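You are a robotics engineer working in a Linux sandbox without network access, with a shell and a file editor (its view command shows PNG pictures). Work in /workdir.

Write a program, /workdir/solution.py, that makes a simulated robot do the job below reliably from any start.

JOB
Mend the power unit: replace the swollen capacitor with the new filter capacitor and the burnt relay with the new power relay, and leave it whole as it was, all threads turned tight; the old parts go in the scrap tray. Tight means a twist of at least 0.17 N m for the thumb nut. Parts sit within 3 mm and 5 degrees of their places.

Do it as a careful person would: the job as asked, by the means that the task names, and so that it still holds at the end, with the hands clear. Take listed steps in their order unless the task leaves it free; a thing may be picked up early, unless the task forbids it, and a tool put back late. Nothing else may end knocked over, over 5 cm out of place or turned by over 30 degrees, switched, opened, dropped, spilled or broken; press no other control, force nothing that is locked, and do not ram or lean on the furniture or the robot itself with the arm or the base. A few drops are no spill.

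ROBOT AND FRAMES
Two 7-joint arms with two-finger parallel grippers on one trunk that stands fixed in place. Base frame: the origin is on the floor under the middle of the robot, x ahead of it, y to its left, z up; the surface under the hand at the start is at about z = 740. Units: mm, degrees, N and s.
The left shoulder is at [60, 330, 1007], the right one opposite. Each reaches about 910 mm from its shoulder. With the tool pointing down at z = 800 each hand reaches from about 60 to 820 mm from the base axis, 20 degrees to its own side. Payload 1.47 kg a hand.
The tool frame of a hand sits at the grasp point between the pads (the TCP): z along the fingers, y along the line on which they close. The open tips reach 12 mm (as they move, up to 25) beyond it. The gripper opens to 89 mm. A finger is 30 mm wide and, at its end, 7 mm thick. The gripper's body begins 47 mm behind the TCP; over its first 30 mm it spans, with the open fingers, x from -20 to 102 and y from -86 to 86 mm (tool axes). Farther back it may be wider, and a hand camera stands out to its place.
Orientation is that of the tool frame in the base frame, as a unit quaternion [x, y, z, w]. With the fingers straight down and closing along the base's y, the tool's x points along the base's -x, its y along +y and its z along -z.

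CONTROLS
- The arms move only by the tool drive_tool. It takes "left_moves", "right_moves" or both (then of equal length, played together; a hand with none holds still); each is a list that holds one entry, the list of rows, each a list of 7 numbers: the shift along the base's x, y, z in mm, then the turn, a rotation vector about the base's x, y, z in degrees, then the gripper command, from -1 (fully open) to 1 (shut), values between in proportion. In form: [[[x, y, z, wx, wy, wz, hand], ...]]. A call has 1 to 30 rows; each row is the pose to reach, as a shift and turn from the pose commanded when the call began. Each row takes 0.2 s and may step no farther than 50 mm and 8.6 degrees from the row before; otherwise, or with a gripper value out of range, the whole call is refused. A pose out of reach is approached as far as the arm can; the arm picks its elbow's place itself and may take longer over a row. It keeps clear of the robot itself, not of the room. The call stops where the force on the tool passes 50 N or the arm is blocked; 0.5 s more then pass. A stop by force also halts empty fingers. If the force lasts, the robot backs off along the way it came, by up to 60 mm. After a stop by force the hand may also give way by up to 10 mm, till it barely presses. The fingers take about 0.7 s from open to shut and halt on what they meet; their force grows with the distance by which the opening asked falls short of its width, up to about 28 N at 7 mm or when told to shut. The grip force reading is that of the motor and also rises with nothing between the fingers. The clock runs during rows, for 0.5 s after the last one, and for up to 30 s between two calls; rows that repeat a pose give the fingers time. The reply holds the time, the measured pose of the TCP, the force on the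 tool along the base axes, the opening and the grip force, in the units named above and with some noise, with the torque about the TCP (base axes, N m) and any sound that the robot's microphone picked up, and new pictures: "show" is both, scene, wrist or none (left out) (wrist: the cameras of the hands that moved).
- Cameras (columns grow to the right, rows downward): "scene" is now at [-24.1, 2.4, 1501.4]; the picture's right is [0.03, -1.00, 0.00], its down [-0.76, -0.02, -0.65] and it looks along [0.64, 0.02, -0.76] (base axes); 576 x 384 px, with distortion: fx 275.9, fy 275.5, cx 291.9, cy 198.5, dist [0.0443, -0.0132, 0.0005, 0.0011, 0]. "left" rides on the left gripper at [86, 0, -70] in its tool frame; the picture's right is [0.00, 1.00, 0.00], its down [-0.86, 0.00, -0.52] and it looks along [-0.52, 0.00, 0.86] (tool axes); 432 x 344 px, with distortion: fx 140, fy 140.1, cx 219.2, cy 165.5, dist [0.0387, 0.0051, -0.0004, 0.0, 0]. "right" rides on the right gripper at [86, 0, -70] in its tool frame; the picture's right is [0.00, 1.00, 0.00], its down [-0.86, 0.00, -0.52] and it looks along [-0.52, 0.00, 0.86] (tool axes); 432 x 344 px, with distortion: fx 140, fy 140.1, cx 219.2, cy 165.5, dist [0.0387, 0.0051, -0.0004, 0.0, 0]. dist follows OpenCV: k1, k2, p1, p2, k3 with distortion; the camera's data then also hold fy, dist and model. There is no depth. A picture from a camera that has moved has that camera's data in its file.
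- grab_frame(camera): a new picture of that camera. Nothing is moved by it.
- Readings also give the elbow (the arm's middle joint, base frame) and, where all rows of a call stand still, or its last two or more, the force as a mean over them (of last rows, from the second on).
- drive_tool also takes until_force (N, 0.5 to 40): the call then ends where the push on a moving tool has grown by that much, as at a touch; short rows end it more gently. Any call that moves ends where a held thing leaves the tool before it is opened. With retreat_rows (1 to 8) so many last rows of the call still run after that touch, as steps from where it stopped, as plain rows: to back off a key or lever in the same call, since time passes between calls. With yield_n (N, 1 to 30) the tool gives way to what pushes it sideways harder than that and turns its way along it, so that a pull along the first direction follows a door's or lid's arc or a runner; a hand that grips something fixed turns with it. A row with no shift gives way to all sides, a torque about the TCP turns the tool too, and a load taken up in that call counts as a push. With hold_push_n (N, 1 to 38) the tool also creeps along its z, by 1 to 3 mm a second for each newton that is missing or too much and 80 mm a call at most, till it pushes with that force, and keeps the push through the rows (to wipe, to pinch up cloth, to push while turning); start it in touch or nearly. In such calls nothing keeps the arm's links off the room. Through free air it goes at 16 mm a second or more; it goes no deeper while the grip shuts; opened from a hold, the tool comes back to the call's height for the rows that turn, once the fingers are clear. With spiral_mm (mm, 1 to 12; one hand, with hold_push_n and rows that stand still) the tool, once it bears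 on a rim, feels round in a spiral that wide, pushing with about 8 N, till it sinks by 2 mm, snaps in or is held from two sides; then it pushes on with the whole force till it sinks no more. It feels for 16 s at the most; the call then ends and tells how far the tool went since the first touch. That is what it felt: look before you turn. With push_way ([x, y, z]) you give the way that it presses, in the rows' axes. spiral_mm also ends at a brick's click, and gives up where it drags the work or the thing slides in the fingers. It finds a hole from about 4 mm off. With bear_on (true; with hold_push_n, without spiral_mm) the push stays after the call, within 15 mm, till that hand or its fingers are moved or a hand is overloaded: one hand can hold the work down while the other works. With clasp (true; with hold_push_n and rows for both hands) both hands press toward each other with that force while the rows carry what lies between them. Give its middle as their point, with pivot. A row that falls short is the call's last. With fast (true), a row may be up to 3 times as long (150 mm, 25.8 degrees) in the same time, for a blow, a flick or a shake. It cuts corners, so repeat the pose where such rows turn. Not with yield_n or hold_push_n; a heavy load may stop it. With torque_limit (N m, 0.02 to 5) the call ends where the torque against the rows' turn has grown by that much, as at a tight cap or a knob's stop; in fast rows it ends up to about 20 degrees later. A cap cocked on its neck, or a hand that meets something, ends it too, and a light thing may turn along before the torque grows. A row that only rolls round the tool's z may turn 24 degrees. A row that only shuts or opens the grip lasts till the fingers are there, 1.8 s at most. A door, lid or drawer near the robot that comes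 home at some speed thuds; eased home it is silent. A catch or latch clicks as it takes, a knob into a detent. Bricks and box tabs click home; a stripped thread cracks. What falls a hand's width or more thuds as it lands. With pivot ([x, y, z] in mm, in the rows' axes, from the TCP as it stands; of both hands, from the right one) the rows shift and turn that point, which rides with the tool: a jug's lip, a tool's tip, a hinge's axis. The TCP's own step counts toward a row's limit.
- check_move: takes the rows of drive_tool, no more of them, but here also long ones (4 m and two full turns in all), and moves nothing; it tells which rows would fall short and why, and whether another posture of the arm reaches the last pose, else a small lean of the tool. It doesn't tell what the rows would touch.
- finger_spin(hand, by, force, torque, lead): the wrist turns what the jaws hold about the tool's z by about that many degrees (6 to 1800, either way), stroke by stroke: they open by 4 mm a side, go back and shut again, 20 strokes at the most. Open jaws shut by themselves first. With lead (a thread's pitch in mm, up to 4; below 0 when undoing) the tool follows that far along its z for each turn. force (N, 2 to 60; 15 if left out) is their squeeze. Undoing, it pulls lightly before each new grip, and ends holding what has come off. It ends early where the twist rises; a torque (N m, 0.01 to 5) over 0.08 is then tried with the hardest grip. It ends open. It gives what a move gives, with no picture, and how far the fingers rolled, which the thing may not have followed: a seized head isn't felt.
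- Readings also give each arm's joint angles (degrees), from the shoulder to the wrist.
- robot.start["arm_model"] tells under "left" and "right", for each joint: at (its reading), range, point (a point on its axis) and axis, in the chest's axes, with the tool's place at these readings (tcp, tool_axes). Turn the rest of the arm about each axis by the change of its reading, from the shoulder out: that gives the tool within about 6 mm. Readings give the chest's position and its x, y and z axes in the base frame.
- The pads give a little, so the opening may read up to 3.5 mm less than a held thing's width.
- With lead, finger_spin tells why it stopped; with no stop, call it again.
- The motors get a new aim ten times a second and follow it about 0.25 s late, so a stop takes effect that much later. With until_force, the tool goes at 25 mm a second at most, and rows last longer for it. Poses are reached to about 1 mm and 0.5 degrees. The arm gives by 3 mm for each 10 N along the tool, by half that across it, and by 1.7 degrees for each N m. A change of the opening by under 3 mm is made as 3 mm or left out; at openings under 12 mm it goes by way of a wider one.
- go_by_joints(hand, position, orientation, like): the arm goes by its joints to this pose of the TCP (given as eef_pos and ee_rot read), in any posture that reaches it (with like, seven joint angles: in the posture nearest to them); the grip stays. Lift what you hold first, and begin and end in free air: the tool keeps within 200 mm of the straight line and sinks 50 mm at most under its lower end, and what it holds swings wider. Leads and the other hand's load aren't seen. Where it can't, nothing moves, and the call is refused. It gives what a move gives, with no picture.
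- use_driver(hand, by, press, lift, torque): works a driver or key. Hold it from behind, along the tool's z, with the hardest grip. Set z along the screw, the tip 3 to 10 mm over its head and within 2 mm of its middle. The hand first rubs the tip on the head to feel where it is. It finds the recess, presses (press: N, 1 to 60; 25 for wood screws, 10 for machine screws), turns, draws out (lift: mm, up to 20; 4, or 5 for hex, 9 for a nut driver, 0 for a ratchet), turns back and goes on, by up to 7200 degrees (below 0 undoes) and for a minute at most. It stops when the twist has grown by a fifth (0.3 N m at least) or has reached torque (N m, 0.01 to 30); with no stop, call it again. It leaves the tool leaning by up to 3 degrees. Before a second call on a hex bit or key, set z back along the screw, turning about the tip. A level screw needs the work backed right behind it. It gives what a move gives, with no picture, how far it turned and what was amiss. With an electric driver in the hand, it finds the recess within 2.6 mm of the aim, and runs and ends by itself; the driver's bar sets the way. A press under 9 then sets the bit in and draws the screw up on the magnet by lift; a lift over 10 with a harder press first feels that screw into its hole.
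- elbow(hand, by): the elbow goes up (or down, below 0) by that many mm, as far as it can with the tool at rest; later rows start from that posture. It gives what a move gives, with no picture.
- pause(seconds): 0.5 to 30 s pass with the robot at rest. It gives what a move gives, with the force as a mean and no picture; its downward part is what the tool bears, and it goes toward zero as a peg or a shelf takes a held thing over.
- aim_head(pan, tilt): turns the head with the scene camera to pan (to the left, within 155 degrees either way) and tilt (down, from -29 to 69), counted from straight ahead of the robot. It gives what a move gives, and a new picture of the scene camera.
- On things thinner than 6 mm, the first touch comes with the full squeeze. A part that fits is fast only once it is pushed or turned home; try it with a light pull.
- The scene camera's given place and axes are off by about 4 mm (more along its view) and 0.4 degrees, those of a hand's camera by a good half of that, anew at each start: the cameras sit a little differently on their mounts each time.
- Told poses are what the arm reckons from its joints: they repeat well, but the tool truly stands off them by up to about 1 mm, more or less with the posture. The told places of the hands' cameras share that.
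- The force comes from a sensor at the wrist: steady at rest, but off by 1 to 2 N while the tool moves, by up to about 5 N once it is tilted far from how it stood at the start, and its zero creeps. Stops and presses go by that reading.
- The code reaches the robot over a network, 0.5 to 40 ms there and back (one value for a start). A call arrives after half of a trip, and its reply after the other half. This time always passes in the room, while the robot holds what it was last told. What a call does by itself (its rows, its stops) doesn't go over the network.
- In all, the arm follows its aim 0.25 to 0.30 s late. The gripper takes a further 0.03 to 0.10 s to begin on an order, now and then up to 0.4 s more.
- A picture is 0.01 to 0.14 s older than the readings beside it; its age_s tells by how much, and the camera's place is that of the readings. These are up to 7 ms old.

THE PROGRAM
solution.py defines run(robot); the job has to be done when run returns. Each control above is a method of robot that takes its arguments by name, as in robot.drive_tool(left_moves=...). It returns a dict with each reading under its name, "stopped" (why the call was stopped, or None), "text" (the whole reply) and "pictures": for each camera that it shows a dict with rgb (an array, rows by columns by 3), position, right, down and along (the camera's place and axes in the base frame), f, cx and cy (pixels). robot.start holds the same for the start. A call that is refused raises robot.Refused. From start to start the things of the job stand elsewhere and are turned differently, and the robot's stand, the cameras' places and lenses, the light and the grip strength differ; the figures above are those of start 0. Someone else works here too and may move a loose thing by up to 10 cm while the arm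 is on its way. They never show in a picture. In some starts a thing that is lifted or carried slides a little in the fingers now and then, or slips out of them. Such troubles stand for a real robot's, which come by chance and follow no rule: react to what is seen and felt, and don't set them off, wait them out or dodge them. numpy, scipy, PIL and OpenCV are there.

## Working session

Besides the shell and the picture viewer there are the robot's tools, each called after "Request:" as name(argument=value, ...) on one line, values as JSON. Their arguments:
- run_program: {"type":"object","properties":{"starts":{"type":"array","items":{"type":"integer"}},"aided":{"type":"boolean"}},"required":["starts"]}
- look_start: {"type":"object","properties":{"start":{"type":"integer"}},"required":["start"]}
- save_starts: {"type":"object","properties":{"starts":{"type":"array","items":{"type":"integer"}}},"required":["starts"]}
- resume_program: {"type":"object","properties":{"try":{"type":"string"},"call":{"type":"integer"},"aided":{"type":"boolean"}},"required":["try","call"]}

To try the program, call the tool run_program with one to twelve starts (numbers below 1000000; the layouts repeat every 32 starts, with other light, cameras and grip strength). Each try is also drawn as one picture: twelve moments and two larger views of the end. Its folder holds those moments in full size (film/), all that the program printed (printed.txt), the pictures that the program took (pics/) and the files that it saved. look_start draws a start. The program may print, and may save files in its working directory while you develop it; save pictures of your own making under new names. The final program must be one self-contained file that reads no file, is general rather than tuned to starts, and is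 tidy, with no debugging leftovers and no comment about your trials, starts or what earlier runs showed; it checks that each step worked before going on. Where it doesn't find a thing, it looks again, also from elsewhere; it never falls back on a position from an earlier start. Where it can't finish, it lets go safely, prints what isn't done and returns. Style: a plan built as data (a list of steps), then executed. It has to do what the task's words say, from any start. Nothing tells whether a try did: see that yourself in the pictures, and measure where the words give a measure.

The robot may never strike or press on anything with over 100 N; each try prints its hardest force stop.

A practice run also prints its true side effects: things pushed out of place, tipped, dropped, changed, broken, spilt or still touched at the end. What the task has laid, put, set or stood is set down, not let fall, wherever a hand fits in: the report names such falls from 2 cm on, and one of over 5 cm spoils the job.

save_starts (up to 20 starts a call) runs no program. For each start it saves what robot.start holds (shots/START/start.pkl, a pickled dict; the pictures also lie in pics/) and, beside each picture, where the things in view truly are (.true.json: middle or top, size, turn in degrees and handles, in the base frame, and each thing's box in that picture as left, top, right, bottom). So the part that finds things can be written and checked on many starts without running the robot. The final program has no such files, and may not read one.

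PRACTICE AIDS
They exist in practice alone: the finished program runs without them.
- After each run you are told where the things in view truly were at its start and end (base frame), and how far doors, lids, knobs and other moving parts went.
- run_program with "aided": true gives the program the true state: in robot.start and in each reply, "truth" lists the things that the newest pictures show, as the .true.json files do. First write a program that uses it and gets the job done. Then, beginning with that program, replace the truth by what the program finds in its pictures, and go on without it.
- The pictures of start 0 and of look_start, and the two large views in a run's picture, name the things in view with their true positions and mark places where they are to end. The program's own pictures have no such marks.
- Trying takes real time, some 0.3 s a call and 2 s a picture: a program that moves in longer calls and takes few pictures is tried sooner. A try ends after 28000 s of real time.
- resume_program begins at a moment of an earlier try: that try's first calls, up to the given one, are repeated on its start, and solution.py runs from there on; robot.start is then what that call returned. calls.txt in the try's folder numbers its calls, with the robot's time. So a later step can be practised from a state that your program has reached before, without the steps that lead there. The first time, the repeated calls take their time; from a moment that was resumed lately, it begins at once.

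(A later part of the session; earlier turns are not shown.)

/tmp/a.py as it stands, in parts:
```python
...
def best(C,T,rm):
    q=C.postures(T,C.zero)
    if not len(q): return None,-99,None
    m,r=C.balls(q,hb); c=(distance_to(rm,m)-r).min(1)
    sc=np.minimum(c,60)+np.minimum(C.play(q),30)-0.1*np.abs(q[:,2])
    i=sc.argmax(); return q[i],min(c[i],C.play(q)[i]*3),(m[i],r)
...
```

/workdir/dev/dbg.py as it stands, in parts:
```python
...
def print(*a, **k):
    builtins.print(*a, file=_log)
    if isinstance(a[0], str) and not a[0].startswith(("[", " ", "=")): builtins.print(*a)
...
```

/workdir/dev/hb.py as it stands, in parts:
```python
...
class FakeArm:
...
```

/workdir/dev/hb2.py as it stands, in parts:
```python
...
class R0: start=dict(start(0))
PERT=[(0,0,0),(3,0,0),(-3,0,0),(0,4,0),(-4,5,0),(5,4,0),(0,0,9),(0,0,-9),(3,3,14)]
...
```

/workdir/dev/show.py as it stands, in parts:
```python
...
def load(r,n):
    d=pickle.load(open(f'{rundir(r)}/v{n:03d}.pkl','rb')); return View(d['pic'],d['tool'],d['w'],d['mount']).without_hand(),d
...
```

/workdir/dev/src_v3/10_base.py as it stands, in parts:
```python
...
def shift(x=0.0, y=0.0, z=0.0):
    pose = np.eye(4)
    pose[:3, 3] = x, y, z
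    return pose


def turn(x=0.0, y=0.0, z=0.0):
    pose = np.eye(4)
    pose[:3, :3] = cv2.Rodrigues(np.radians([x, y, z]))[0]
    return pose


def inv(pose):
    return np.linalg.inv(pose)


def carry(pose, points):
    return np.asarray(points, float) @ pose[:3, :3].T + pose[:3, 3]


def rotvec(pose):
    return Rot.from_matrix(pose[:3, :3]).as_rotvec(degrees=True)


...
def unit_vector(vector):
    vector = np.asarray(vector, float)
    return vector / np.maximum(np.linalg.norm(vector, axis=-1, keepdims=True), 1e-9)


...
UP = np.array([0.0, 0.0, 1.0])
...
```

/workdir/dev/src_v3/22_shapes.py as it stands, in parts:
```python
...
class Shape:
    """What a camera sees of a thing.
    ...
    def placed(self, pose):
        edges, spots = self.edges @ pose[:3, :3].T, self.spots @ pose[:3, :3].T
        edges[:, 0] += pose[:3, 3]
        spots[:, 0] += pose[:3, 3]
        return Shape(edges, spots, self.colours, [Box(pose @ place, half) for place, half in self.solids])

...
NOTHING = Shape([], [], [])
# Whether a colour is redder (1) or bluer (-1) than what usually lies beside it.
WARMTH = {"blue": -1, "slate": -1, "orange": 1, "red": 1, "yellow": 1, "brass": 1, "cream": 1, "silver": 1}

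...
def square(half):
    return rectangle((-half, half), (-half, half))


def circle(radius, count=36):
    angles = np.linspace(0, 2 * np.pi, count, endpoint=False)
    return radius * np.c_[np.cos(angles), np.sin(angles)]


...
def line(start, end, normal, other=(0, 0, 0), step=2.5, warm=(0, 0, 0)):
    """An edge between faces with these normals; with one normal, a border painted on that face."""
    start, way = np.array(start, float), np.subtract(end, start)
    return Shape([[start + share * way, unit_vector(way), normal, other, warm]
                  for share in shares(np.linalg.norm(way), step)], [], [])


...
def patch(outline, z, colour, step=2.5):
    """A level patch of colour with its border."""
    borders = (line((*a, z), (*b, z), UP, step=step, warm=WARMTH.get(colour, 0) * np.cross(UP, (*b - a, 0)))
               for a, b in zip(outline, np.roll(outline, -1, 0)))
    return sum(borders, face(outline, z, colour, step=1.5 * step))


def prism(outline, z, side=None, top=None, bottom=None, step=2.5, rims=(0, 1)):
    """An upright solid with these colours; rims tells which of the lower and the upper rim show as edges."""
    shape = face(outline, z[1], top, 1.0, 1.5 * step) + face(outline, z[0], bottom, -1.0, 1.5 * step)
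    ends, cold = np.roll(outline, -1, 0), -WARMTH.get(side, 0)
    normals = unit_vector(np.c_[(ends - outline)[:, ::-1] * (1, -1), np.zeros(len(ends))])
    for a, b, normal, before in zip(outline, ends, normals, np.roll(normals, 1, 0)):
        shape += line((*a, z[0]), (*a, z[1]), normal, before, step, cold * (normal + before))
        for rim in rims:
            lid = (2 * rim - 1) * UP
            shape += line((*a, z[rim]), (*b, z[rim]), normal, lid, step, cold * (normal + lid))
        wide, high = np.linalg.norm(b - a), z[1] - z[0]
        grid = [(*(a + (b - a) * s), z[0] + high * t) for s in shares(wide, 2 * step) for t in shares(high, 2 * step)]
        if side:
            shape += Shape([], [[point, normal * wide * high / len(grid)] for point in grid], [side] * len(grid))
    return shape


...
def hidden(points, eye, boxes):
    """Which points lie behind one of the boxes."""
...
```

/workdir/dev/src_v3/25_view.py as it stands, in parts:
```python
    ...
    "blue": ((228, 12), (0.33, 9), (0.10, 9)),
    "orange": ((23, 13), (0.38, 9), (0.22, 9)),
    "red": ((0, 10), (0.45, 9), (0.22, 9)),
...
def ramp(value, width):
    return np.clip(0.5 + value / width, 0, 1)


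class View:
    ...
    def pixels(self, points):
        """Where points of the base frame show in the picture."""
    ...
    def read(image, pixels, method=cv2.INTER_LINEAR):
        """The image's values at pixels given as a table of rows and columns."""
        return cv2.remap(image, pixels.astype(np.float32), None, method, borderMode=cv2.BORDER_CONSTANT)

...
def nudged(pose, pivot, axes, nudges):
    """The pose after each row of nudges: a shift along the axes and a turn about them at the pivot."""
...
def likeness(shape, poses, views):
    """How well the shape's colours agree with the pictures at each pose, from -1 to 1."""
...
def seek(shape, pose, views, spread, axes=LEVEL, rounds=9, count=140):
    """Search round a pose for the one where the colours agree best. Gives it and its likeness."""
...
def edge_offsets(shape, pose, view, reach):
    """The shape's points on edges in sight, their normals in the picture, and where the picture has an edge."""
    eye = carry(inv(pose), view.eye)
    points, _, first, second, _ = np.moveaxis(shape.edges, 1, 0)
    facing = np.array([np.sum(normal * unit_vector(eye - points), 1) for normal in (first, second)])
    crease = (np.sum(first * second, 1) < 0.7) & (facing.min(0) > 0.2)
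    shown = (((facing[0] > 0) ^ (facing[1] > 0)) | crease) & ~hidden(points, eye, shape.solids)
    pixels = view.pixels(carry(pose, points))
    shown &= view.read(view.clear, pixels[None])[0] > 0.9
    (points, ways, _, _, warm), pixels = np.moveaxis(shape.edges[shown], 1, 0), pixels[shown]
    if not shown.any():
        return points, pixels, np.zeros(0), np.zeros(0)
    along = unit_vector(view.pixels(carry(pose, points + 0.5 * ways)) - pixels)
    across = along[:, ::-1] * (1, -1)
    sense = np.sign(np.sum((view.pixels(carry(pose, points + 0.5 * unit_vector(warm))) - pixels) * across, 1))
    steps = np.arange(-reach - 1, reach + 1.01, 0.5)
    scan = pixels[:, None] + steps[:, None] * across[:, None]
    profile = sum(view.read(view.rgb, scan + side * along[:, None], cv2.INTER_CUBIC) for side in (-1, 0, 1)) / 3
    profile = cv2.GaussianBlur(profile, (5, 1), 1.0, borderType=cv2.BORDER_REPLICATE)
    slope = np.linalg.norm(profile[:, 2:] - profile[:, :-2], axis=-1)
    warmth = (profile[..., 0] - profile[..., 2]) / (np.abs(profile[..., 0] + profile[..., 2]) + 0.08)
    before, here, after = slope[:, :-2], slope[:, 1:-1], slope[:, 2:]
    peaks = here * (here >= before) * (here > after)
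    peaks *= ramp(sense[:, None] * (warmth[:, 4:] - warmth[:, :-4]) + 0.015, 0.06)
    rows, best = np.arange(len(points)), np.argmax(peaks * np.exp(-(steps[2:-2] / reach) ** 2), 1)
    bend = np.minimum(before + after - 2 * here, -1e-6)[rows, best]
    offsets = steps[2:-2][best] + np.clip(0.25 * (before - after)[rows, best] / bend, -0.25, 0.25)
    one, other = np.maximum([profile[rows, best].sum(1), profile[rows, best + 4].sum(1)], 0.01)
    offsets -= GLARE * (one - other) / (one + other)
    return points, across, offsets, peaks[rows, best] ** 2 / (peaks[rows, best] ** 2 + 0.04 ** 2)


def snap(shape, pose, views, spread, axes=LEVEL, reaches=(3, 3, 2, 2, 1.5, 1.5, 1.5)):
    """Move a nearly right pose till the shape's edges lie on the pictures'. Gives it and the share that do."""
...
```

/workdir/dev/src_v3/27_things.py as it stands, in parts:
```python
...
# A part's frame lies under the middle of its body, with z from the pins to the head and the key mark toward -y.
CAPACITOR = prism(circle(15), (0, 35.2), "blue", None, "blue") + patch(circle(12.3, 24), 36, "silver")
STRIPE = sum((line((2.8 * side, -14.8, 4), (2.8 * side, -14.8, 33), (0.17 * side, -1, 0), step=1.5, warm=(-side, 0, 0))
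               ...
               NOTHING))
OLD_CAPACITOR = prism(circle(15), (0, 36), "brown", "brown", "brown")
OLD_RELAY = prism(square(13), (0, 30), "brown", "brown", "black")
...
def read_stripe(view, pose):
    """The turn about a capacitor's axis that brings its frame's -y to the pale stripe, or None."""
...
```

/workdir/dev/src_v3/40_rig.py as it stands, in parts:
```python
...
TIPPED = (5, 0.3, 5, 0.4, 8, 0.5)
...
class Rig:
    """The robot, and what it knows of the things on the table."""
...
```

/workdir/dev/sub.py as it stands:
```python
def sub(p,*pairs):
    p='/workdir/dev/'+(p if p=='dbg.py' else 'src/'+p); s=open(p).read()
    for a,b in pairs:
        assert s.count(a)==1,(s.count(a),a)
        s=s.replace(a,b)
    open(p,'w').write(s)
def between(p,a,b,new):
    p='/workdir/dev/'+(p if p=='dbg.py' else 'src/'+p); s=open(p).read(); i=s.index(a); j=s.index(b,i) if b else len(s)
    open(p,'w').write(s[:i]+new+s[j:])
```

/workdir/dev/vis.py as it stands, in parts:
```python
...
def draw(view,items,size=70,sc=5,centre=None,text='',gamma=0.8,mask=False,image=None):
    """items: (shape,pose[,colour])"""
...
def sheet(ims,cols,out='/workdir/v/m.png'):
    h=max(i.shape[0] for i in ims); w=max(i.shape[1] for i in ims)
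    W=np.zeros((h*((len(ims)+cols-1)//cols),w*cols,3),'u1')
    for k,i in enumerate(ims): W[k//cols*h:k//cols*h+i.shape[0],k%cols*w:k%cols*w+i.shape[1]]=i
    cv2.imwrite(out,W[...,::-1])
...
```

```bash
cd /workdir/dev; python3 - <<'E'
from sub import *
sub('25_view.py',
('"orange": ((23, 13), (0.38, 9), (0.22, 9)),','"orange": ((22, 14), (0.26, 9), (0.06, 9)),'),
('''    peaks *= ramp(sense[:, None] * (warmth[:, 4:] - warmth[:, :-4]) + 0.015, 0.06)
''','''    change = sense[:, None] * (warmth[:, 4:] - warmth[:, :-4])
    peaks *= ramp(change + 0.025 - 0.1 * np.linalg.norm(warm, axis=1)[:, None], 0.06)
'''),
('''    shown = (((facing[0] > 0) ^ (facing[1] > 0)) | crease) & ~hidden(points, eye, shape.solids)
''','''    shown = (((facing[0] > 0) ^ (facing[1] > 0)) | crease) & ~hidden(points, eye, shape.solids)
    edges = shape.edges.copy()
    edges[crease, 4] = 0
'''),
('np.moveaxis(shape.edges[shown], 1, 0), pixels[shown]','np.moveaxis(edges[shown], 1, 0), pixels[shown]'))
sub('22_shapes.py',
('''# Whether a colour is redder (1) or bluer (-1) than what usually lies beside it.
WARMTH = {"blue": -1, "slate": -1, "orange": 1, "red": 1, "yellow": 1, "brass": 1, "cream": 1, "silver": 1}''',
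'''# How much redder (or bluer, below 0) a colour is than what usually lies beside it.
WARMTH = {"blue": -0.6, "slate": -0.1, "orange": 0.8, "red": 0.1, "yellow": 0.1, "brass": 0.1, "cream": 0.1,
          "silver": 0.1}'''),
('cold * (normal + before))','cold * unit_vector(normal + before))'),
('cold * (normal + lid))','cold * unit_vector(normal + lid))'),
('warm=WARMTH.get(colour, 0) * np.cross(UP, (*b - a, 0)))','warm=WARMTH.get(colour, 0) * unit_vector(np.cross(UP, (*b - a, 0))))'))
between('27_things.py','CAPACITOR = prism','OLD_CAPACITOR','''CAPACITOR = sum((line((2.8 * side, -14.8, 4), (2.8 * side, -14.8, 33), (0.17 * side, -1, 0), warm=(-0.6 * side, 0, 0))
                 for side in (-1, 1)),
                prism(circle(15), (0, 35.2), "blue", None, "blue") + patch(circle(12.3, 24), 36, "silver"))
CAPACITOR.colours = np.where((CAPACITOR.spots[:, 0, 1] < -14.6) & (CAPACITOR.spots[:, 0, 2] > 3), "silver",
                             CAPACITOR.colours)
STRIPE = NOTHING
RELAY = sum((line((13, -12, 4), (13, 12, 4), (1, 0, 0), warm=0.3 * UP).placed(turn(z=angle))
             for angle in (0, 90, 180, 270)),
            prism(square(13), (4, 29.6), "orange", "orange", rims=(1,))
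            + prism(square(13), (0, 4), "black", None, "black", rims=(0,)))
''')
E
cat > hb3.py <<'E'
from hb2 import *
def one(c):
    v,d=load(c['r'],c['n']); g=Rig(R0); g.table=d['table']; p=g.pieces[c['name']]; ax=c['ax']; p.holder=FakeArm(ax); out=[]
    ref=c['ref']
    if 'cap' in c['name'] and c['holder']=='left':
        a=read_stripe(v,ref)
        if a is not None: ref=ref@turn(z=a)
    ims=[]
    for x,z,t in PERT[:1]+PERT[4:5]+PERT[7:]:
        piv=shift(z=10); p.grip=shift(x,0,z)@piv@turn(y=t)@inv(piv)@inv(ax)@ref
        P0=seek(p.shape,p.pose,[v],TIPPED,ax,rounds=7)[0]
        P1,sh=snap(p.shape,P0,[v],TIPPED,ax)
        out.append([np.r_[(carry(P,c['cen'])-carry(ref,c['cen']))@ax[:3,:3],(rotvec(P@inv(ref))@ax[:3,:3])[1]] for P in (P0,P1)])
        if not ims: ims=[draw(v,[(p.shape,P)],64,200/64,centre=v.pixels(carry(ref,p.shape.middle)),text=tx) for P,tx in ((ref,c['r'][:3]+' %d'%c['n']),(P1,'%.0f %.0f %.0f'%tuple(out[0][1][[0,2,3]])))]
    return np.array(out),ims
if __name__=='__main__':
    with mp.Pool(2) as pool: O=pool.map(one,D)
    for name in('filter capacitor','power relay'):
        ims=[]
        for sh in(('left','left'),('right','left'),('right','right')):
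            E=np.array([o[0] for c,o in zip(D,O) if c['name']==name and (c['side'],c['holder'])==sh])
            ims+=sum([o[1] for c,o in zip(D,O) if c['name']==name and (c['side'],c['holder'])==sh][-10:],[])
            for k in(0,1): print(name[-5:],sh,['seek','snap'][k],'mean',np.round(E[:,:,k].mean((0,1)),1),'sd',np.round(E[:,:,k].std((0,1)),1),'sd within',np.round(E[:,:,k].std(1).mean(0),1))
        sheet(ims,8,f'/workdir/v/{name[0]}.png')
E
python3 hb3.py
```

```text
citor ('left', 'left') seek mean [-3.8 -0.1  4.3  5.1] sd [ 5.   0.4  6.  12. ] sd within [3.5 0.2 3.7 7.8]
citor ('left', 'left') snap mean [-0.9 -0.1  1.6  5.5] sd [ 4.   0.3  5.1 10.5] sd within [2.6 0.1 3.1 6.1]
citor ('right', 'left') seek mean [-6.   0.4 -0.2  2.9] sd [3.2 0.1 0.5 1.7] sd within [1.1 0.1 0.2 1.1]
citor ('right', 'left') snap mean [ 1.1  0.3  0.1 -0.4] sd [1.4 0.1 0.4 0.6] sd within [0.2 0.1 0.1 0.2]
citor ('right', 'right') seek mean [-6.  -0.1  4.6  1.5] sd [4.5 0.1 6.4 7.1] sd within [1.8 0.1 2.  1.3]
citor ('right', 'right') snap mean [-5.1 -0.1  3.6  1.7] sd [4.1 0.1 6.  6.6] sd within [1.8 0.  1.7 1.6]
relay ('left', 'left') seek mean [  2.7  -0.   -3.2 -10.1] sd [4.2 0.2 4.9 6.3] sd within [1.6 0.1 1.6 2.7]
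relay ('left', 'left') snap mean [ 2.7 -0.  -2.7 -3.9] sd [4.7 0.2 4.7 5.7] sd within [1.1 0.1 1.3 2.1]
relay ('right', 'left') seek mean [-4.7 -0.5 -1.3  5.3] sd [1.8 0.1 1.  6.1] sd within [0.3 0.1 0.4 2.6]
relay ('right', 'left') snap mean [-4.  -0.4 -0.4  1.1] sd [3.  0.1 0.8 2.9] sd within [0.6 0.1 0.2 0.9]
relay ('right', 'right') seek mean [-3.1 -0.   4.1  6.5] sd [2.9 0.5 3.1 7.1] sd within [2.  0.3 2.4 4.4]
relay ('right', 'right') snap mean [-3.2 -0.   3.8  5.3] sd [3.4 0.5 2.9 5.4] sd within [1.8 0.3 2.  3.4]
```

View /workdir/v/p.png

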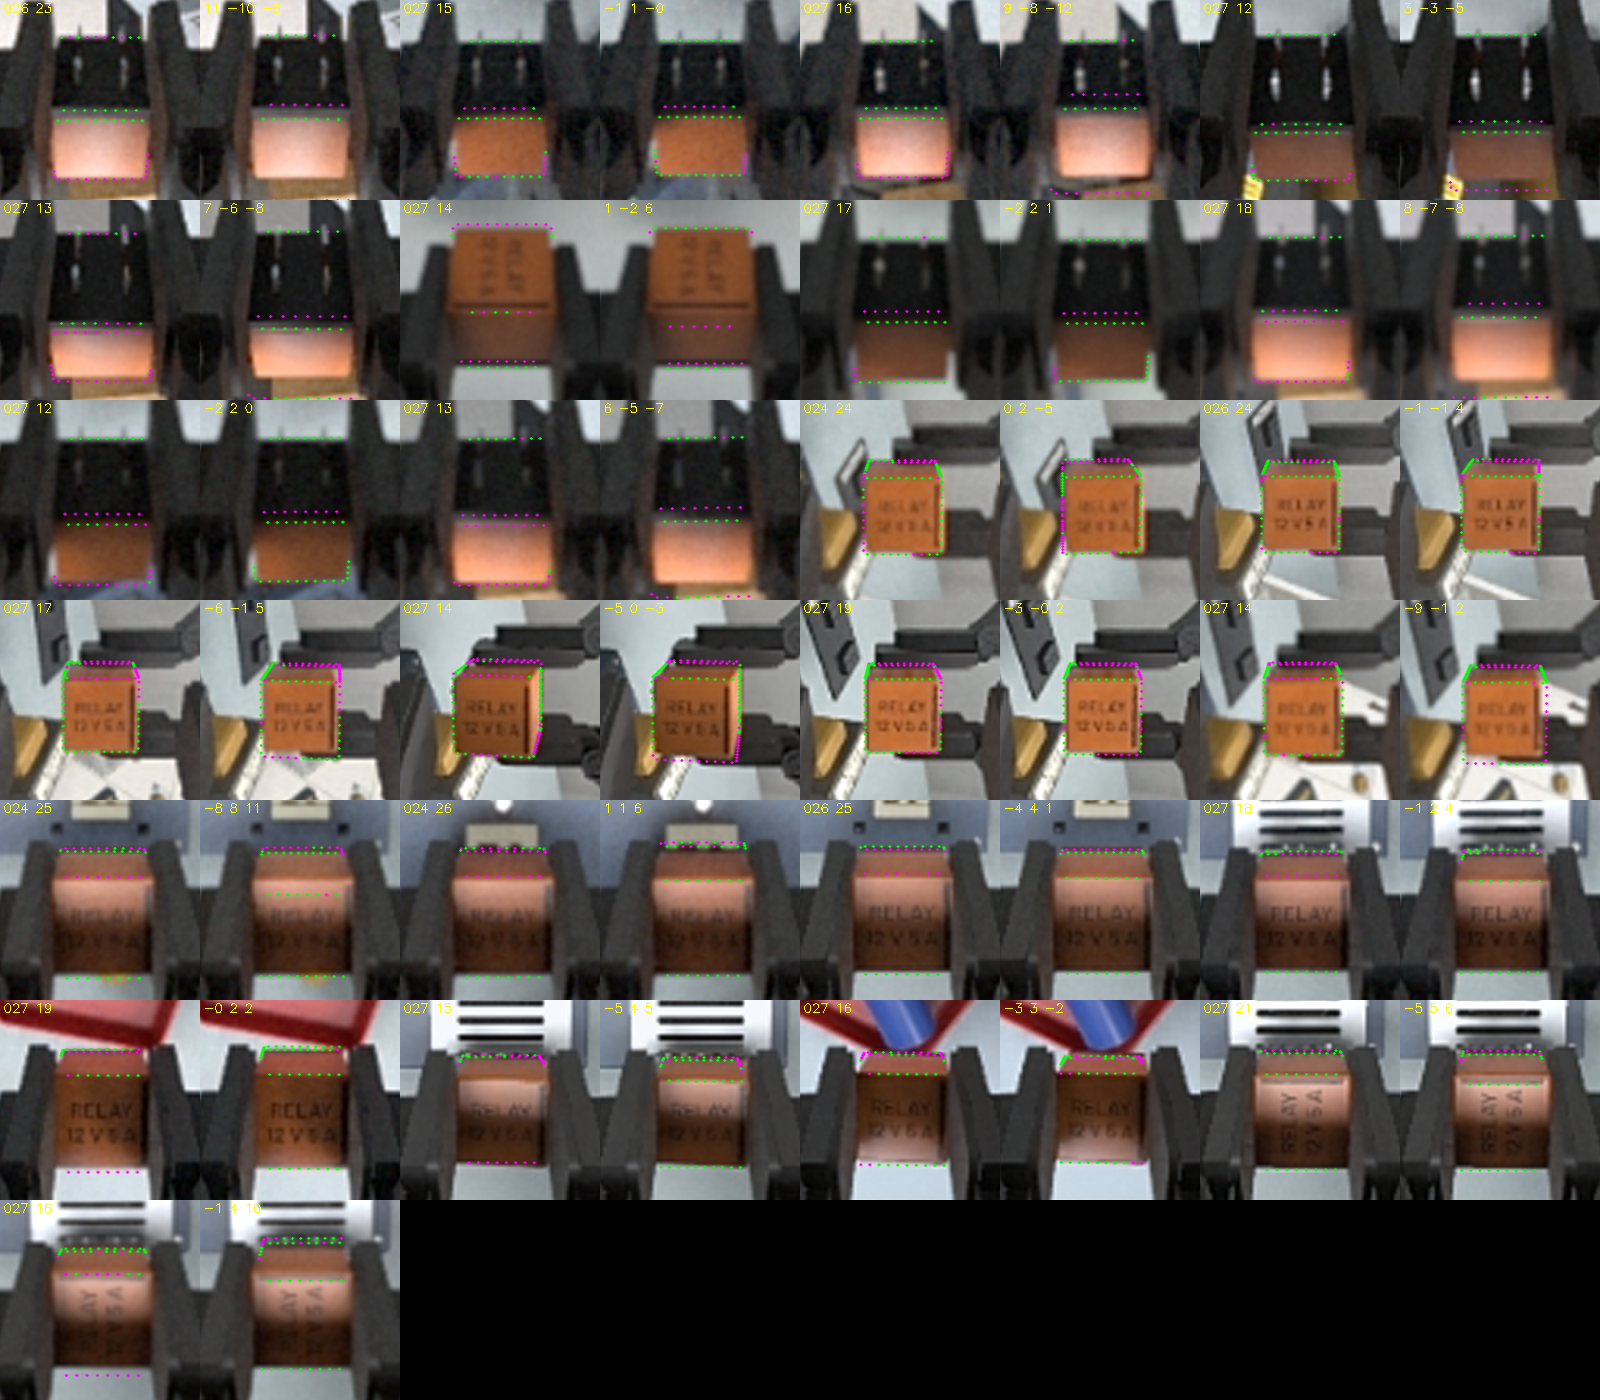

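View /workdir/v/f.png

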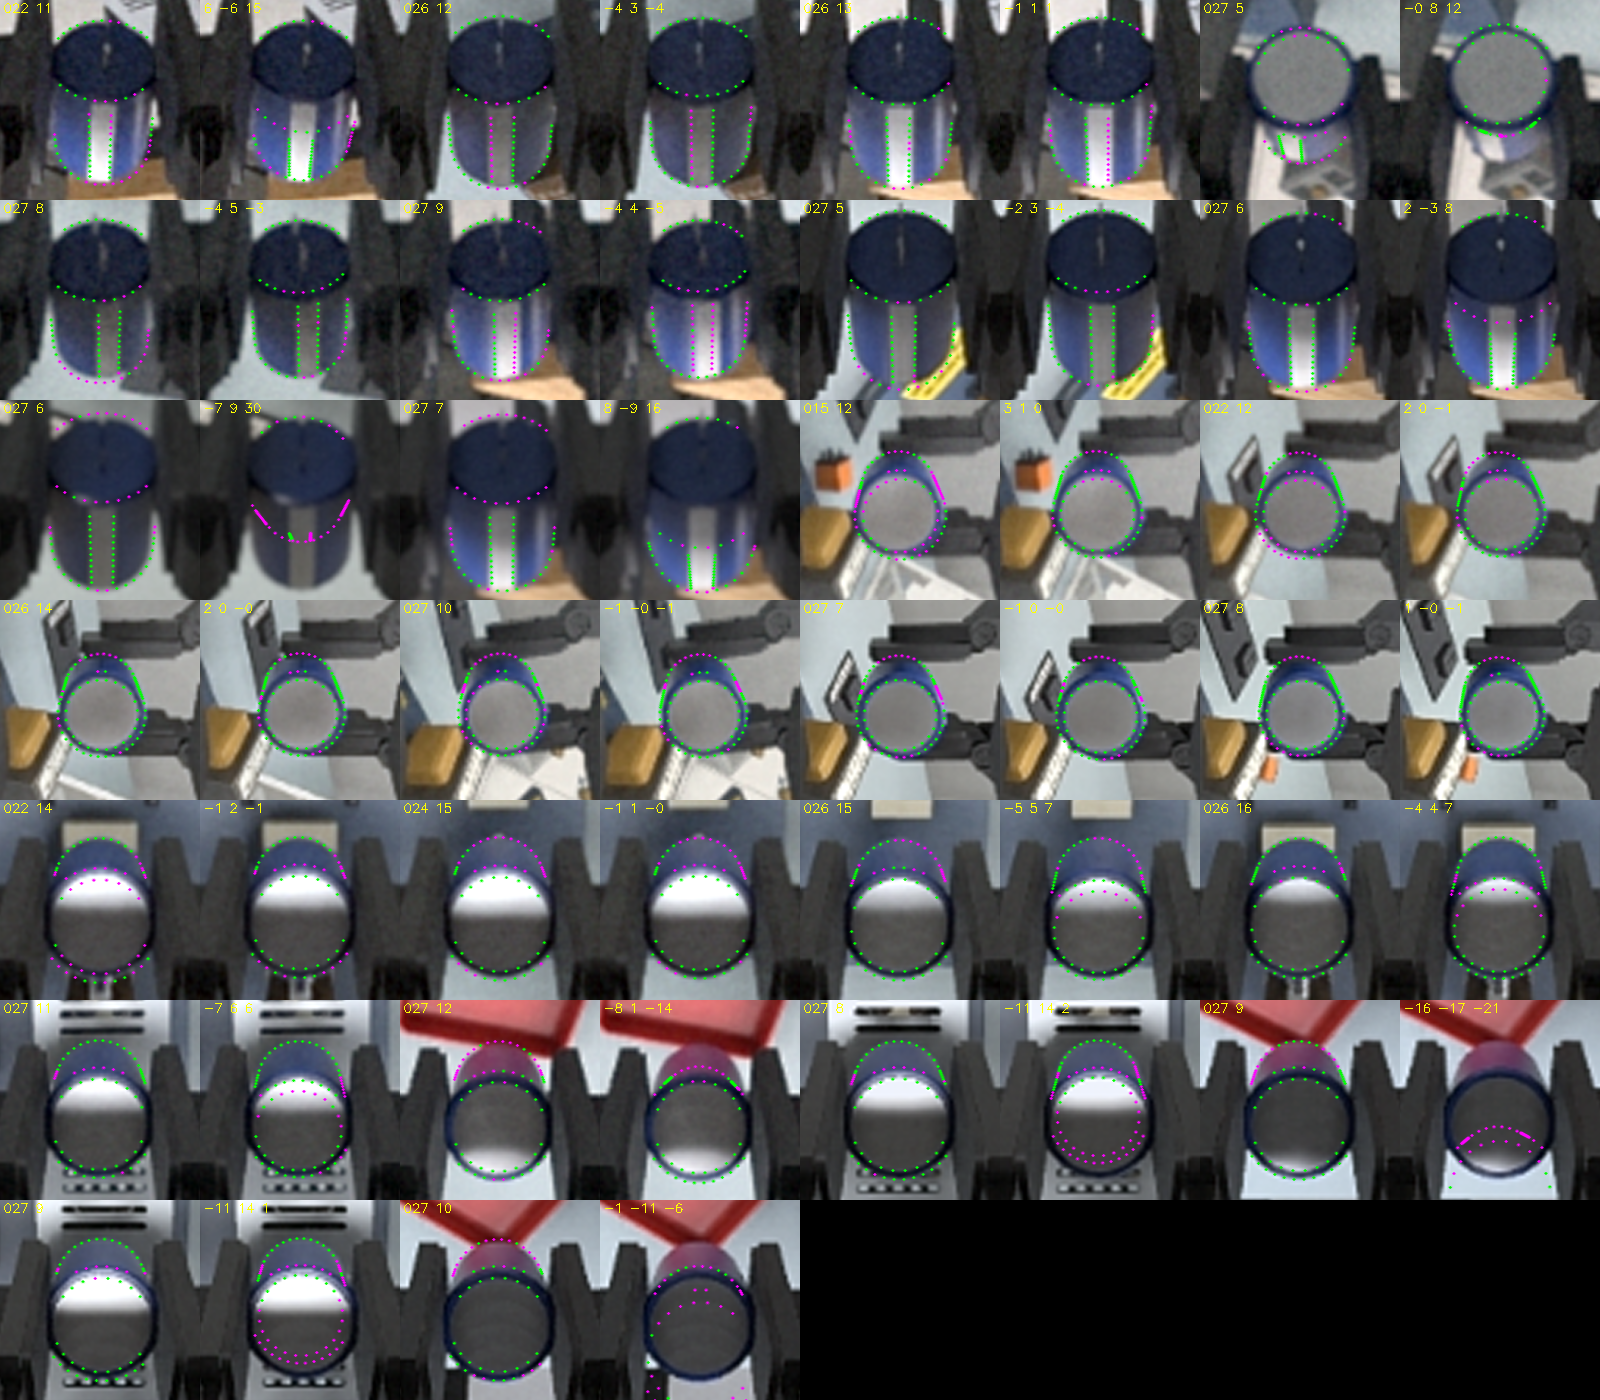

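```bash
cd /workdir/dev; cat > ef.py <<'E'
from hb2 import *
P_=dict(eps=0.012,sig=1.5,pol=0.4,mask=0,reg=0.0,gam=2.0,K=0.04,sat=9,snap=0,unit=1)
def edge_map(v):
    k=('e',P_['eps'],P_['sig'],P_['gam'])
    if k in v.maps: return v.maps[k]
    rgb=cv2.resize(np.maximum(v.rgb,0.01),None,fx=2,fy=2,interpolation=cv2.INTER_CUBIC); rgb=np.maximum(rgb,0.01)
    g=P_['gam']; lin=cv2.GaussianBlur(rgb**g,(0,0),1.0)
    gx,gy=(cv2.Sobel(lin,-1,*d,scale=0.25) for d in((1,0),(0,1)))
    xx,yy,xy=(gx*gx).sum(-1),(gy*gy).sum(-1),(gx*gy).sum(-1)
    floor=3*(P_['eps']*g*lin.mean(-1)**((g-1)/g))**2
    en=cv2.GaussianBlur(xx+yy,(0,0),2*P_['sig'])+floor
    w=cv2.GaussianBlur((rgb[...,0]-rgb[...,2])/(rgb[...,0]+rgb[...,2]+0.08),(0,0),1.4)
    wx,wy=(cv2.Sobel(w,-1,*d,scale=0.25) for d in((1,0),(0,1))); wn=np.hypot(wx,wy)+0.06
    v.maps[k]=np.dstack([(xx-yy)/en,2*xy/en,wx/wn,wy/wn]).astype('f4'); return v.maps[k]
def visible(shape,pose,view):
    eye=carry(inv(pose),view.eye); points,_,first,second,_=np.moveaxis(shape.edges,1,0)
    facing=np.array([np.sum(n*unit_vector(eye-points),1) for n in(first,second)])
    crease=(np.sum(first*second,1)<0.7)&(facing.min(0)>0.2)
    shown=(((facing[0]>0)^(facing[1]>0))|crease)&~hidden(points,eye,shape.solids)
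    e=shape.edges.copy(); e[crease,4]=0; return e[shown]
def scorer(shape,pose,views):
    pre=[]
    for v in views:
        e=visible(shape,pose,v); px=v.pixels(carry(pose,e[:,0])); al=v.pixels(carry(pose,e[:,0]+.5*e[:,1]))-px
        wt=np.linalg.norm(al,axis=1); al=unit_vector(al); ac=al[:,::-1]*(1,-1)
        sense=np.sign(np.sum((v.pixels(carry(pose,e[:,0]+.5*unit_vector(e[:,4])))-px)*ac,1))*np.minimum(np.linalg.norm(e[:,4],axis=1)*2,1)
        coef=np.c_[ac[:,0]**2-ac[:,1]**2,2*ac[:,0]*ac[:,1],P_['pol']*sense[:,None]*ac]
        if P_['unit']==0: wt=np.ones_like(wt)
        pre.append((v,e[:,0],coef,wt/wt.sum()))
    def f(poses):
        s=0
        for v,pts,coef,wt in pre:
            px=v.pixels(pts@poses[:,:3,:3].transpose(0,2,1)+poses[:,None,:3,3])
            m=np.minimum(np.einsum('nec,ec->ne',v.read(edge_map(v),2*px+0.5),coef),P_['sat'])
            if P_['mask']: m=m*v.read(v.clear,px)
            s=s+m@wt
        s=s/len(pre)
        if P_['reg']: s=s+P_['reg']*likeness(shape,poses,views)
        return s
    return f
def trace(shape,pose,views,spread,axes,firm):
    rnd=np.random.default_rng(1); spread=np.array(spread,float); firm=np.array(firm,float); f=scorer(shape,pose,views)
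    N=spread*rnd.normal(size=(1500,6))*rnd.uniform(0.1,1.5,(1500,1)); jit=0.25
    for r in range(7):
        s=f(nudged(pose,shape.middle,axes,N)); q=(N/firm)**2
        s=s-P_['K']*(np.log1p(q[:,[0,2]].sum(1))+np.log1p(q[:,4])+0.5*q[:,[1,3,5]].sum(1))
        o=np.argsort(-s); best=N[o[:40]]; top=s[o[0]]
        d=best[rnd.integers(40,size=400)]-best[rnd.integers(40,size=400)]
        N=np.vstack([best,np.repeat(best,10,0)+jit*spread*rnd.normal(size=(400,6))*rnd.uniform(0,1,(400,1))+0.5*d*(r>1)]); jit*=0.65
    return nudged(pose,shape.middle,axes,best[0])[0],top
def one(a):
    c,par=a; P_.update(par)
    v,d=load(c['r'],c['n']); sh=CAPACITOR if 'cap' in c['name'] else RELAY; ax=c['ax']; out=[]; ref=c['ref']
    if 'cap' in c['name'] and c['holder']=='left':
        a=read_stripe(v,ref)
        if a is not None: ref=ref@turn(z=a)
    ims=[]
    for x,z,t in PS:
        piv=shift(z=10); P=ax@shift(x,0,z)@piv@turn(y=t)@inv(piv)@inv(ax)@ref
        own=c['holder']==c['side']
        P,s=trace(sh,P,[v],(5,.3,5,.4,8,.5) if own else (5,1,5,.4,8,.5),ax,(1.5,.3,1.5,.4,1.5,.5) if own else (1.5,1,1.5,.4,1.5,.5))
        if P_['snap']: P=snap(sh,P,[v],(1,.3,1,.4,1,.5),ax,(1.5,1.5,1.5))[0]
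        out.append(np.r_[(carry(P,c['cen'])-carry(ref,c['cen']))@ax[:3,:3],(rotvec(P@inv(ref))@ax[:3,:3])[1],(carry(P,(0,0,-8))-carry(ref,(0,0,-8)))@ref[:3,:3],s])
        if len(out)==P_.get('show',1): ims=[draw(v,[(sh,Q)],64,200/64,centre=v.pixels(carry(ref,sh.middle)),text=tx) for Q,tx in ((ref,c['r'][:3]+' %d'%c['n']),(P,'%.0f %.0f %.0f s%.2f'%tuple(out[-1][[0,2,3,7]])))]
    return np.array(out),ims
PS=[(0,0,0),(3,0,0),(-4,5,0),(5,4,0),(0,0,9),(3,3,-12)]
if __name__=='__main__':
  for arg in sys.argv[1:] or ['']:
    par=eval('dict(%s)'%arg); t=time.time()
    with mp.Pool(2) as pool: O=pool.map(one,[(c,par) for c in D])
    print('##',par,'%.0fs'%(time.time()-t))
    for name in('filter capacitor','power relay'):
        ims=[]
        for sh in(('left','left'),('right','left'),('right','right')):
            E=np.array([o[0] for c,o in zip(D,O) if c['name']==name and (c['side'],c['holder'])==sh])
            ims+=sum([o[1] for c,o in zip(D,O) if c['name']==name and (c['side'],c['holder'])==sh][-10:],[])
            r=lambda a:' '.join('%.1f'%x for x in a)
            print(name[-5:],sh[0][0]+sh[1][0],'bias',r(E[:,0,[0,2,3]].mean(0)),'| pos',r(np.sqrt((E[...,:3]**2).sum(-1).mean(0))),'| tilt',r(np.sqrt((E[...,3]**2).mean(0))),'| pins',r(np.sqrt((E[...,4:6]**2).sum(-1).mean(0))),'| max %.0f'%np.sqrt((E[...,:3]**2).sum(-1).max()),'s %.2f'%E[:,0,7].min())
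        sheet(ims,8,f'/workdir/v/{name[0]}.png')
E
python3 - <<'E'
from sub import *
sub('22_shapes.py',('"blue": -0.6, "slate": -0.1, "orange": 0.8,','"blue": -0.6, "slate": -0.1, "orange": 0.8,'))
sub('25_view.py',('''    change = sense[:, None] * (warmth[:, 4:] - warmth[:, :-4])
    peaks *= ramp(change + 0.025 - 0.1 * np.linalg.norm(warm, axis=1)[:, None], 0.06)
''','''    peaks *= ramp(sense[:, None] * (warmth[:, 4:] - warmth[:, :-4]) + 0.015, 0.06)
'''))
E
export OMP_NUM_THREADS=1 OPENBLAS_NUM_THREADS=1; python3 ef.py "mask=1" "pol=0" ""
```

```text
## {'mask': 1} 11s
citor ll bias -1.1 0.9 0.8 | pos 1.7 2.2 3.5 2.3 2.4 2.5 | tilt 1.0 1.3 1.3 1.2 1.7 1.6 | pins 0.8 1.4 2.4 1.3 1.5 1.9 | max 6 s 0.81
citor rl bias 0.5 -0.2 -0.0 | pos 1.0 2.1 1.0 1.9 1.9 1.9 | tilt 0.4 0.5 0.5 0.5 3.9 3.4 | pins 0.7 0.8 0.7 0.7 3.2 2.7 | max 4 s 1.06
citor rr bias -0.5 0.8 -0.5 | pos 1.2 1.2 3.0 1.5 5.2 2.9 | tilt 0.8 0.8 1.6 0.7 6.4 3.9 | pins 0.5 0.7 0.7 0.6 2.5 3.5 | max 9 s 0.75
relay ll bias -1.3 1.5 0.1 | pos 2.2 2.9 4.5 3.0 1.7 2.7 | tilt 0.4 0.8 2.0 0.9 5.0 3.5 | pins 1.6 1.8 2.9 2.0 2.0 2.4 | max 6 s 0.75
relay rl bias 1.4 -0.0 0.0 | pos 2.4 3.6 3.9 4.7 3.8 4.3 | tilt 0.5 0.5 1.5 0.4 3.8 7.2 | pins 1.2 1.7 1.5 1.9 2.7 3.9 | max 7 s 0.99
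relay rr bias -2.4 2.2 0.3 | pos 4.0 4.2 5.9 9.1 4.9 9.4 | tilt 1.9 1.7 2.2 2.2 3.4 13.4 | pins 1.9 1.9 2.2 6.2 1.9 9.8 | max 25 s 0.75
## {'pol': 0} 12s
citor ll bias -1.2 1.0 0.8 | pos 1.8 2.0 3.1 2.3 2.3 2.1 | tilt 0.9 1.1 1.1 1.0 2.6 1.3 | pins 0.8 0.9 1.9 1.1 1.7 1.0 | max 5 s 0.82
citor rl bias 0.4 -0.1 -0.2 | pos 0.9 2.1 1.2 2.0 2.4 3.9 | tilt 0.5 0.4 0.7 0.5 5.3 8.7 | pins 0.7 0.8 0.6 0.8 4.2 6.7 | max 7 s 0.94
citor rr bias -0.4 0.8 -0.5 | pos 1.2 1.3 1.7 1.4 2.8 1.4 | tilt 0.8 0.7 0.7 0.8 7.7 1.3 | pins 0.6 0.6 0.7 0.6 4.5 0.9 | max 6 s 0.93
relay ll bias -2.0 2.1 -0.2 | pos 3.0 3.2 4.1 3.3 2.6 3.4 | tilt 1.0 0.9 1.9 1.0 3.8 2.2 | pins 2.0 2.1 2.6 2.1 1.7 2.1 | max 6 s 1.03
relay rl bias 0.8 -0.1 -0.0 | pos 1.7 3.8 3.2 4.3 3.7 4.2 | tilt 0.5 0.5 0.4 1.3 3.6 7.5 | pins 1.3 1.7 1.6 1.8 2.6 3.9 | max 7 s 0.84
relay rr bias -2.6 2.5 0.3 | pos 4.0 4.2 5.3 4.4 4.4 7.7 | tilt 1.3 1.3 0.8 0.9 3.6 15.2 | pins 1.5 1.7 2.1 1.8 3.5 10.6 | max 12 s 1.19
## {} 12s
citor ll bias -1.3 1.0 1.0 | pos 1.9 2.1 3.2 2.4 2.1 2.5 | tilt 1.1 1.0 1.1 1.0 1.5 1.7 | pins 0.8 1.0 1.9 1.2 0.8 1.9 | max 5 s 0.96
citor rl bias 0.5 -0.2 -0.0 | pos 1.0 2.1 1.0 1.9 1.9 1.9 | tilt 0.4 0.5 0.5 0.5 3.9 3.4 | pins 0.7 0.8 0.7 0.7 3.2 2.7 | max 4 s 1.06
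citor rr bias -0.5 0.9 -0.5 | pos 1.2 1.3 1.7 1.4 2.1 1.3 | tilt 0.8 0.8 0.8 0.8 5.9 1.3 | pins 0.6 0.6 0.7 0.6 3.3 0.9 | max 5 s 1.04
relay ll bias -2.0 2.1 -0.2 | pos 3.0 3.1 3.9 3.2 2.6 3.3 | tilt 1.0 0.9 1.9 1.0 3.3 2.1 | pins 2.0 2.0 2.5 2.1 1.7 2.0 | max 6 s 1.12
relay rl bias 1.4 -0.0 0.0 | pos 2.4 3.6 4.0 4.9 3.8 4.3 | tilt 0.5 0.5 1.6 1.3 3.8 7.2 | pins 1.2 1.7 1.5 2.0 2.7 3.9 | max 7 s 0.99
relay rr bias -2.6 2.5 0.4 | pos 4.0 4.2 5.3 4.3 4.5 6.0 | tilt 1.4 1.3 0.7 1.2 2.5 13.8 | pins 1.5 1.7 2.1 1.7 1.7 9.4 | max 11 s 1.31
```

View /workdir/v/p.png

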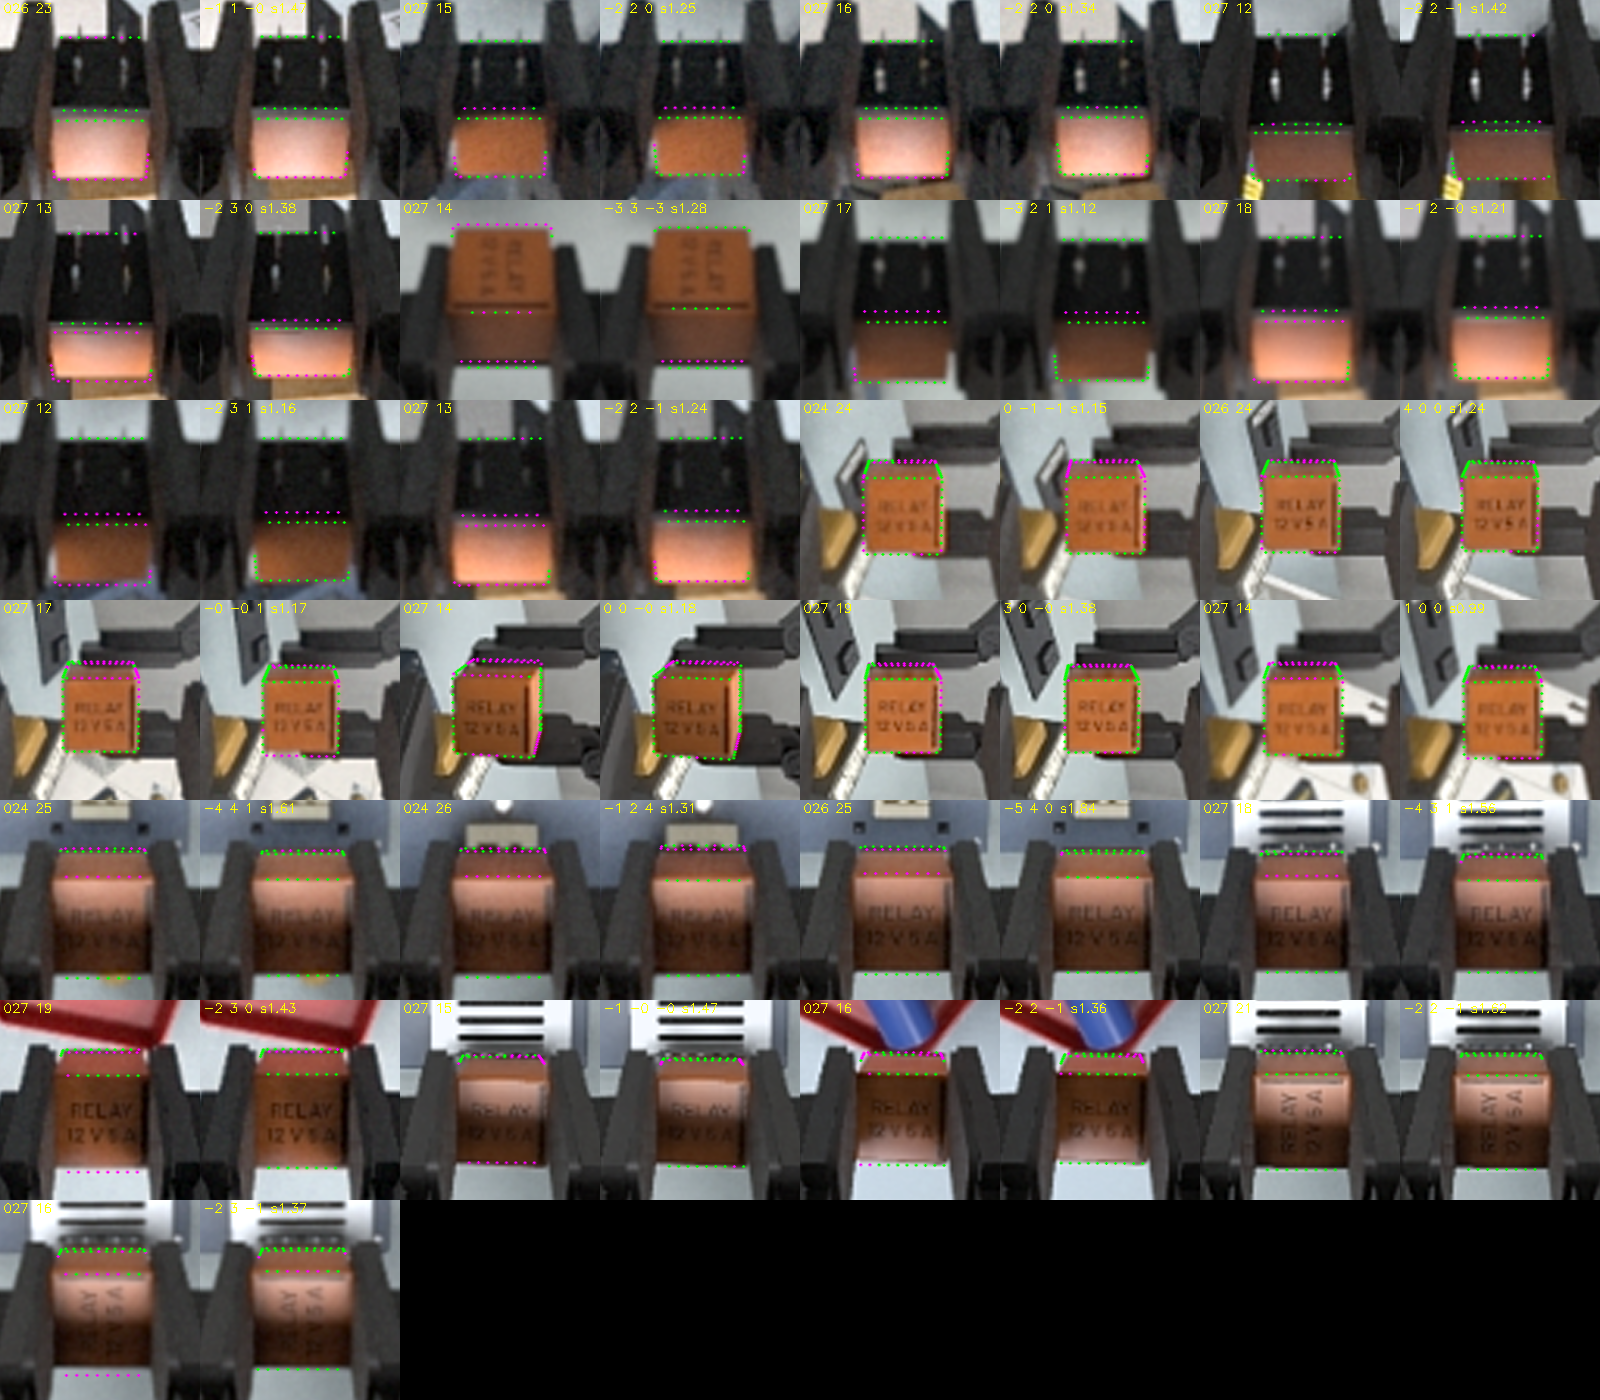

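```bash
cd /workdir/dev; cat > ec.py <<'E'
from ef import *
def relay(a,t,H,b,h,z0):
    s=sum((line((a,a,h),(a,a,H-.3),(1,0,0),(0,1,0),warm=-.8*unit_vector((1,1,0))).placed(turn(z=k))+line((t,-12,H),(t,12,H),(1,0,0),UP,warm=-.8*unit_vector((1,0,1))).placed(turn(z=k))+line((13,-12,h),(13,12,h),(1,0,0),warm=.3*UP).placed(turn(z=k)) for k in(0,90,180,270)),NOTHING)
    return s+prism(square(b),(z0,h),'black',None,'black',rims=(0,))
def cap(r,rt,H,rs,hs,rb,z0,w):
    s=prism(circle(r),(0,H),'blue',None,'blue',rims=())
    for rr,z,rim in((rt,(0,H),1),(rb,(z0,H),0)):
        p=prism(circle(rr),z,'blue',rims=(rim,)); s=s+Shape(p.edges[np.abs(p.edges[:,1,2])<.5],[],[])
    return s+patch(circle(rs,24),hs,'silver')+sum((line((w*k,-14.8,4),(w*k,-14.8,33),(.17*k,-1,0),warm=(-.6*k,0,0)) for k in(-1,1)),NOTHING)
which=sys.argv[1]
make,x,name={'r':(relay,[13,13,29.6,13,4,0],'power relay'),'c':(cap,[15,15,35.2,12.3,36,15,0,2.8],'filter capacitor')}[which]
V=[]
for c in D:
    if c['name']!=name: continue
    v,d=load(c['r'],c['n']); ref=c['ref']
    if 'cap' in name and c['holder']=='left':
        a=read_stripe(v,ref)
        if a is not None: ref=ref@turn(z=a)
    V.append((v,ref,c['ax'],np.array([.7,.3 if c['holder']==c['side'] else .8,.7,.4,.7,.5])))
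rnd=np.random.default_rng(0); Z=rnd.normal(size=(500,6))*[1.2,1,1.2,.5,1,.5]
def total(x):
    sh=make(*x); t=0
    for v,ref,ax,sd in V:
        s=scorer(sh,ref,[v])(nudged(ref,(0,0,15),ax,Z*sd))-0.03*(Z**2).sum(1)
        t+=np.log(np.mean(np.exp(s*20)))/20
    return t/len(V)
x=np.array(x,float); best=total(x); print(x,best)
for step in(.5,.3,.15):
  for rep in range(2):
    for i in range(len(x)):
        for sg in(1,-1):
            y=x.copy(); y[i]+=sg*step; s=total(y)
            if s>best: x,best=y,s; break
  print(x,best,flush=True)
E
export OMP_NUM_THREADS=1 OPENBLAS_NUM_THREADS=1; (python3 ec.py r > /tmp/r.txt &  python3 ec.py c > /tmp/c.txt; wait); cat /tmp/r.txt /tmp/c.txt
```

```text
[13.  13.  29.6 13.   4.   0. ] 1.0140645481594515
[12.5 12.5 29.1 12.5  3.5  0. ] 1.196463909604305
[12.5 12.5 29.4 12.5  3.5  0. ] 1.1965266909715553
[12.5  12.65 29.1  12.5   3.65  0.  ] 1.2013541821118872
[15.  15.  35.2 12.3 36.  15.   0.   2.8] 1.0031110711699724
[14.5 14.5 35.7 12.3 35.5 15.   1.   2.8] 1.0626514414718635
[14.8 14.5 35.4 12.3 35.2 15.   1.   3.1] 1.0772795002885511
[14.8  14.5  35.25 12.45 34.9  15.    0.85  2.95] 1.0815360383942358
```

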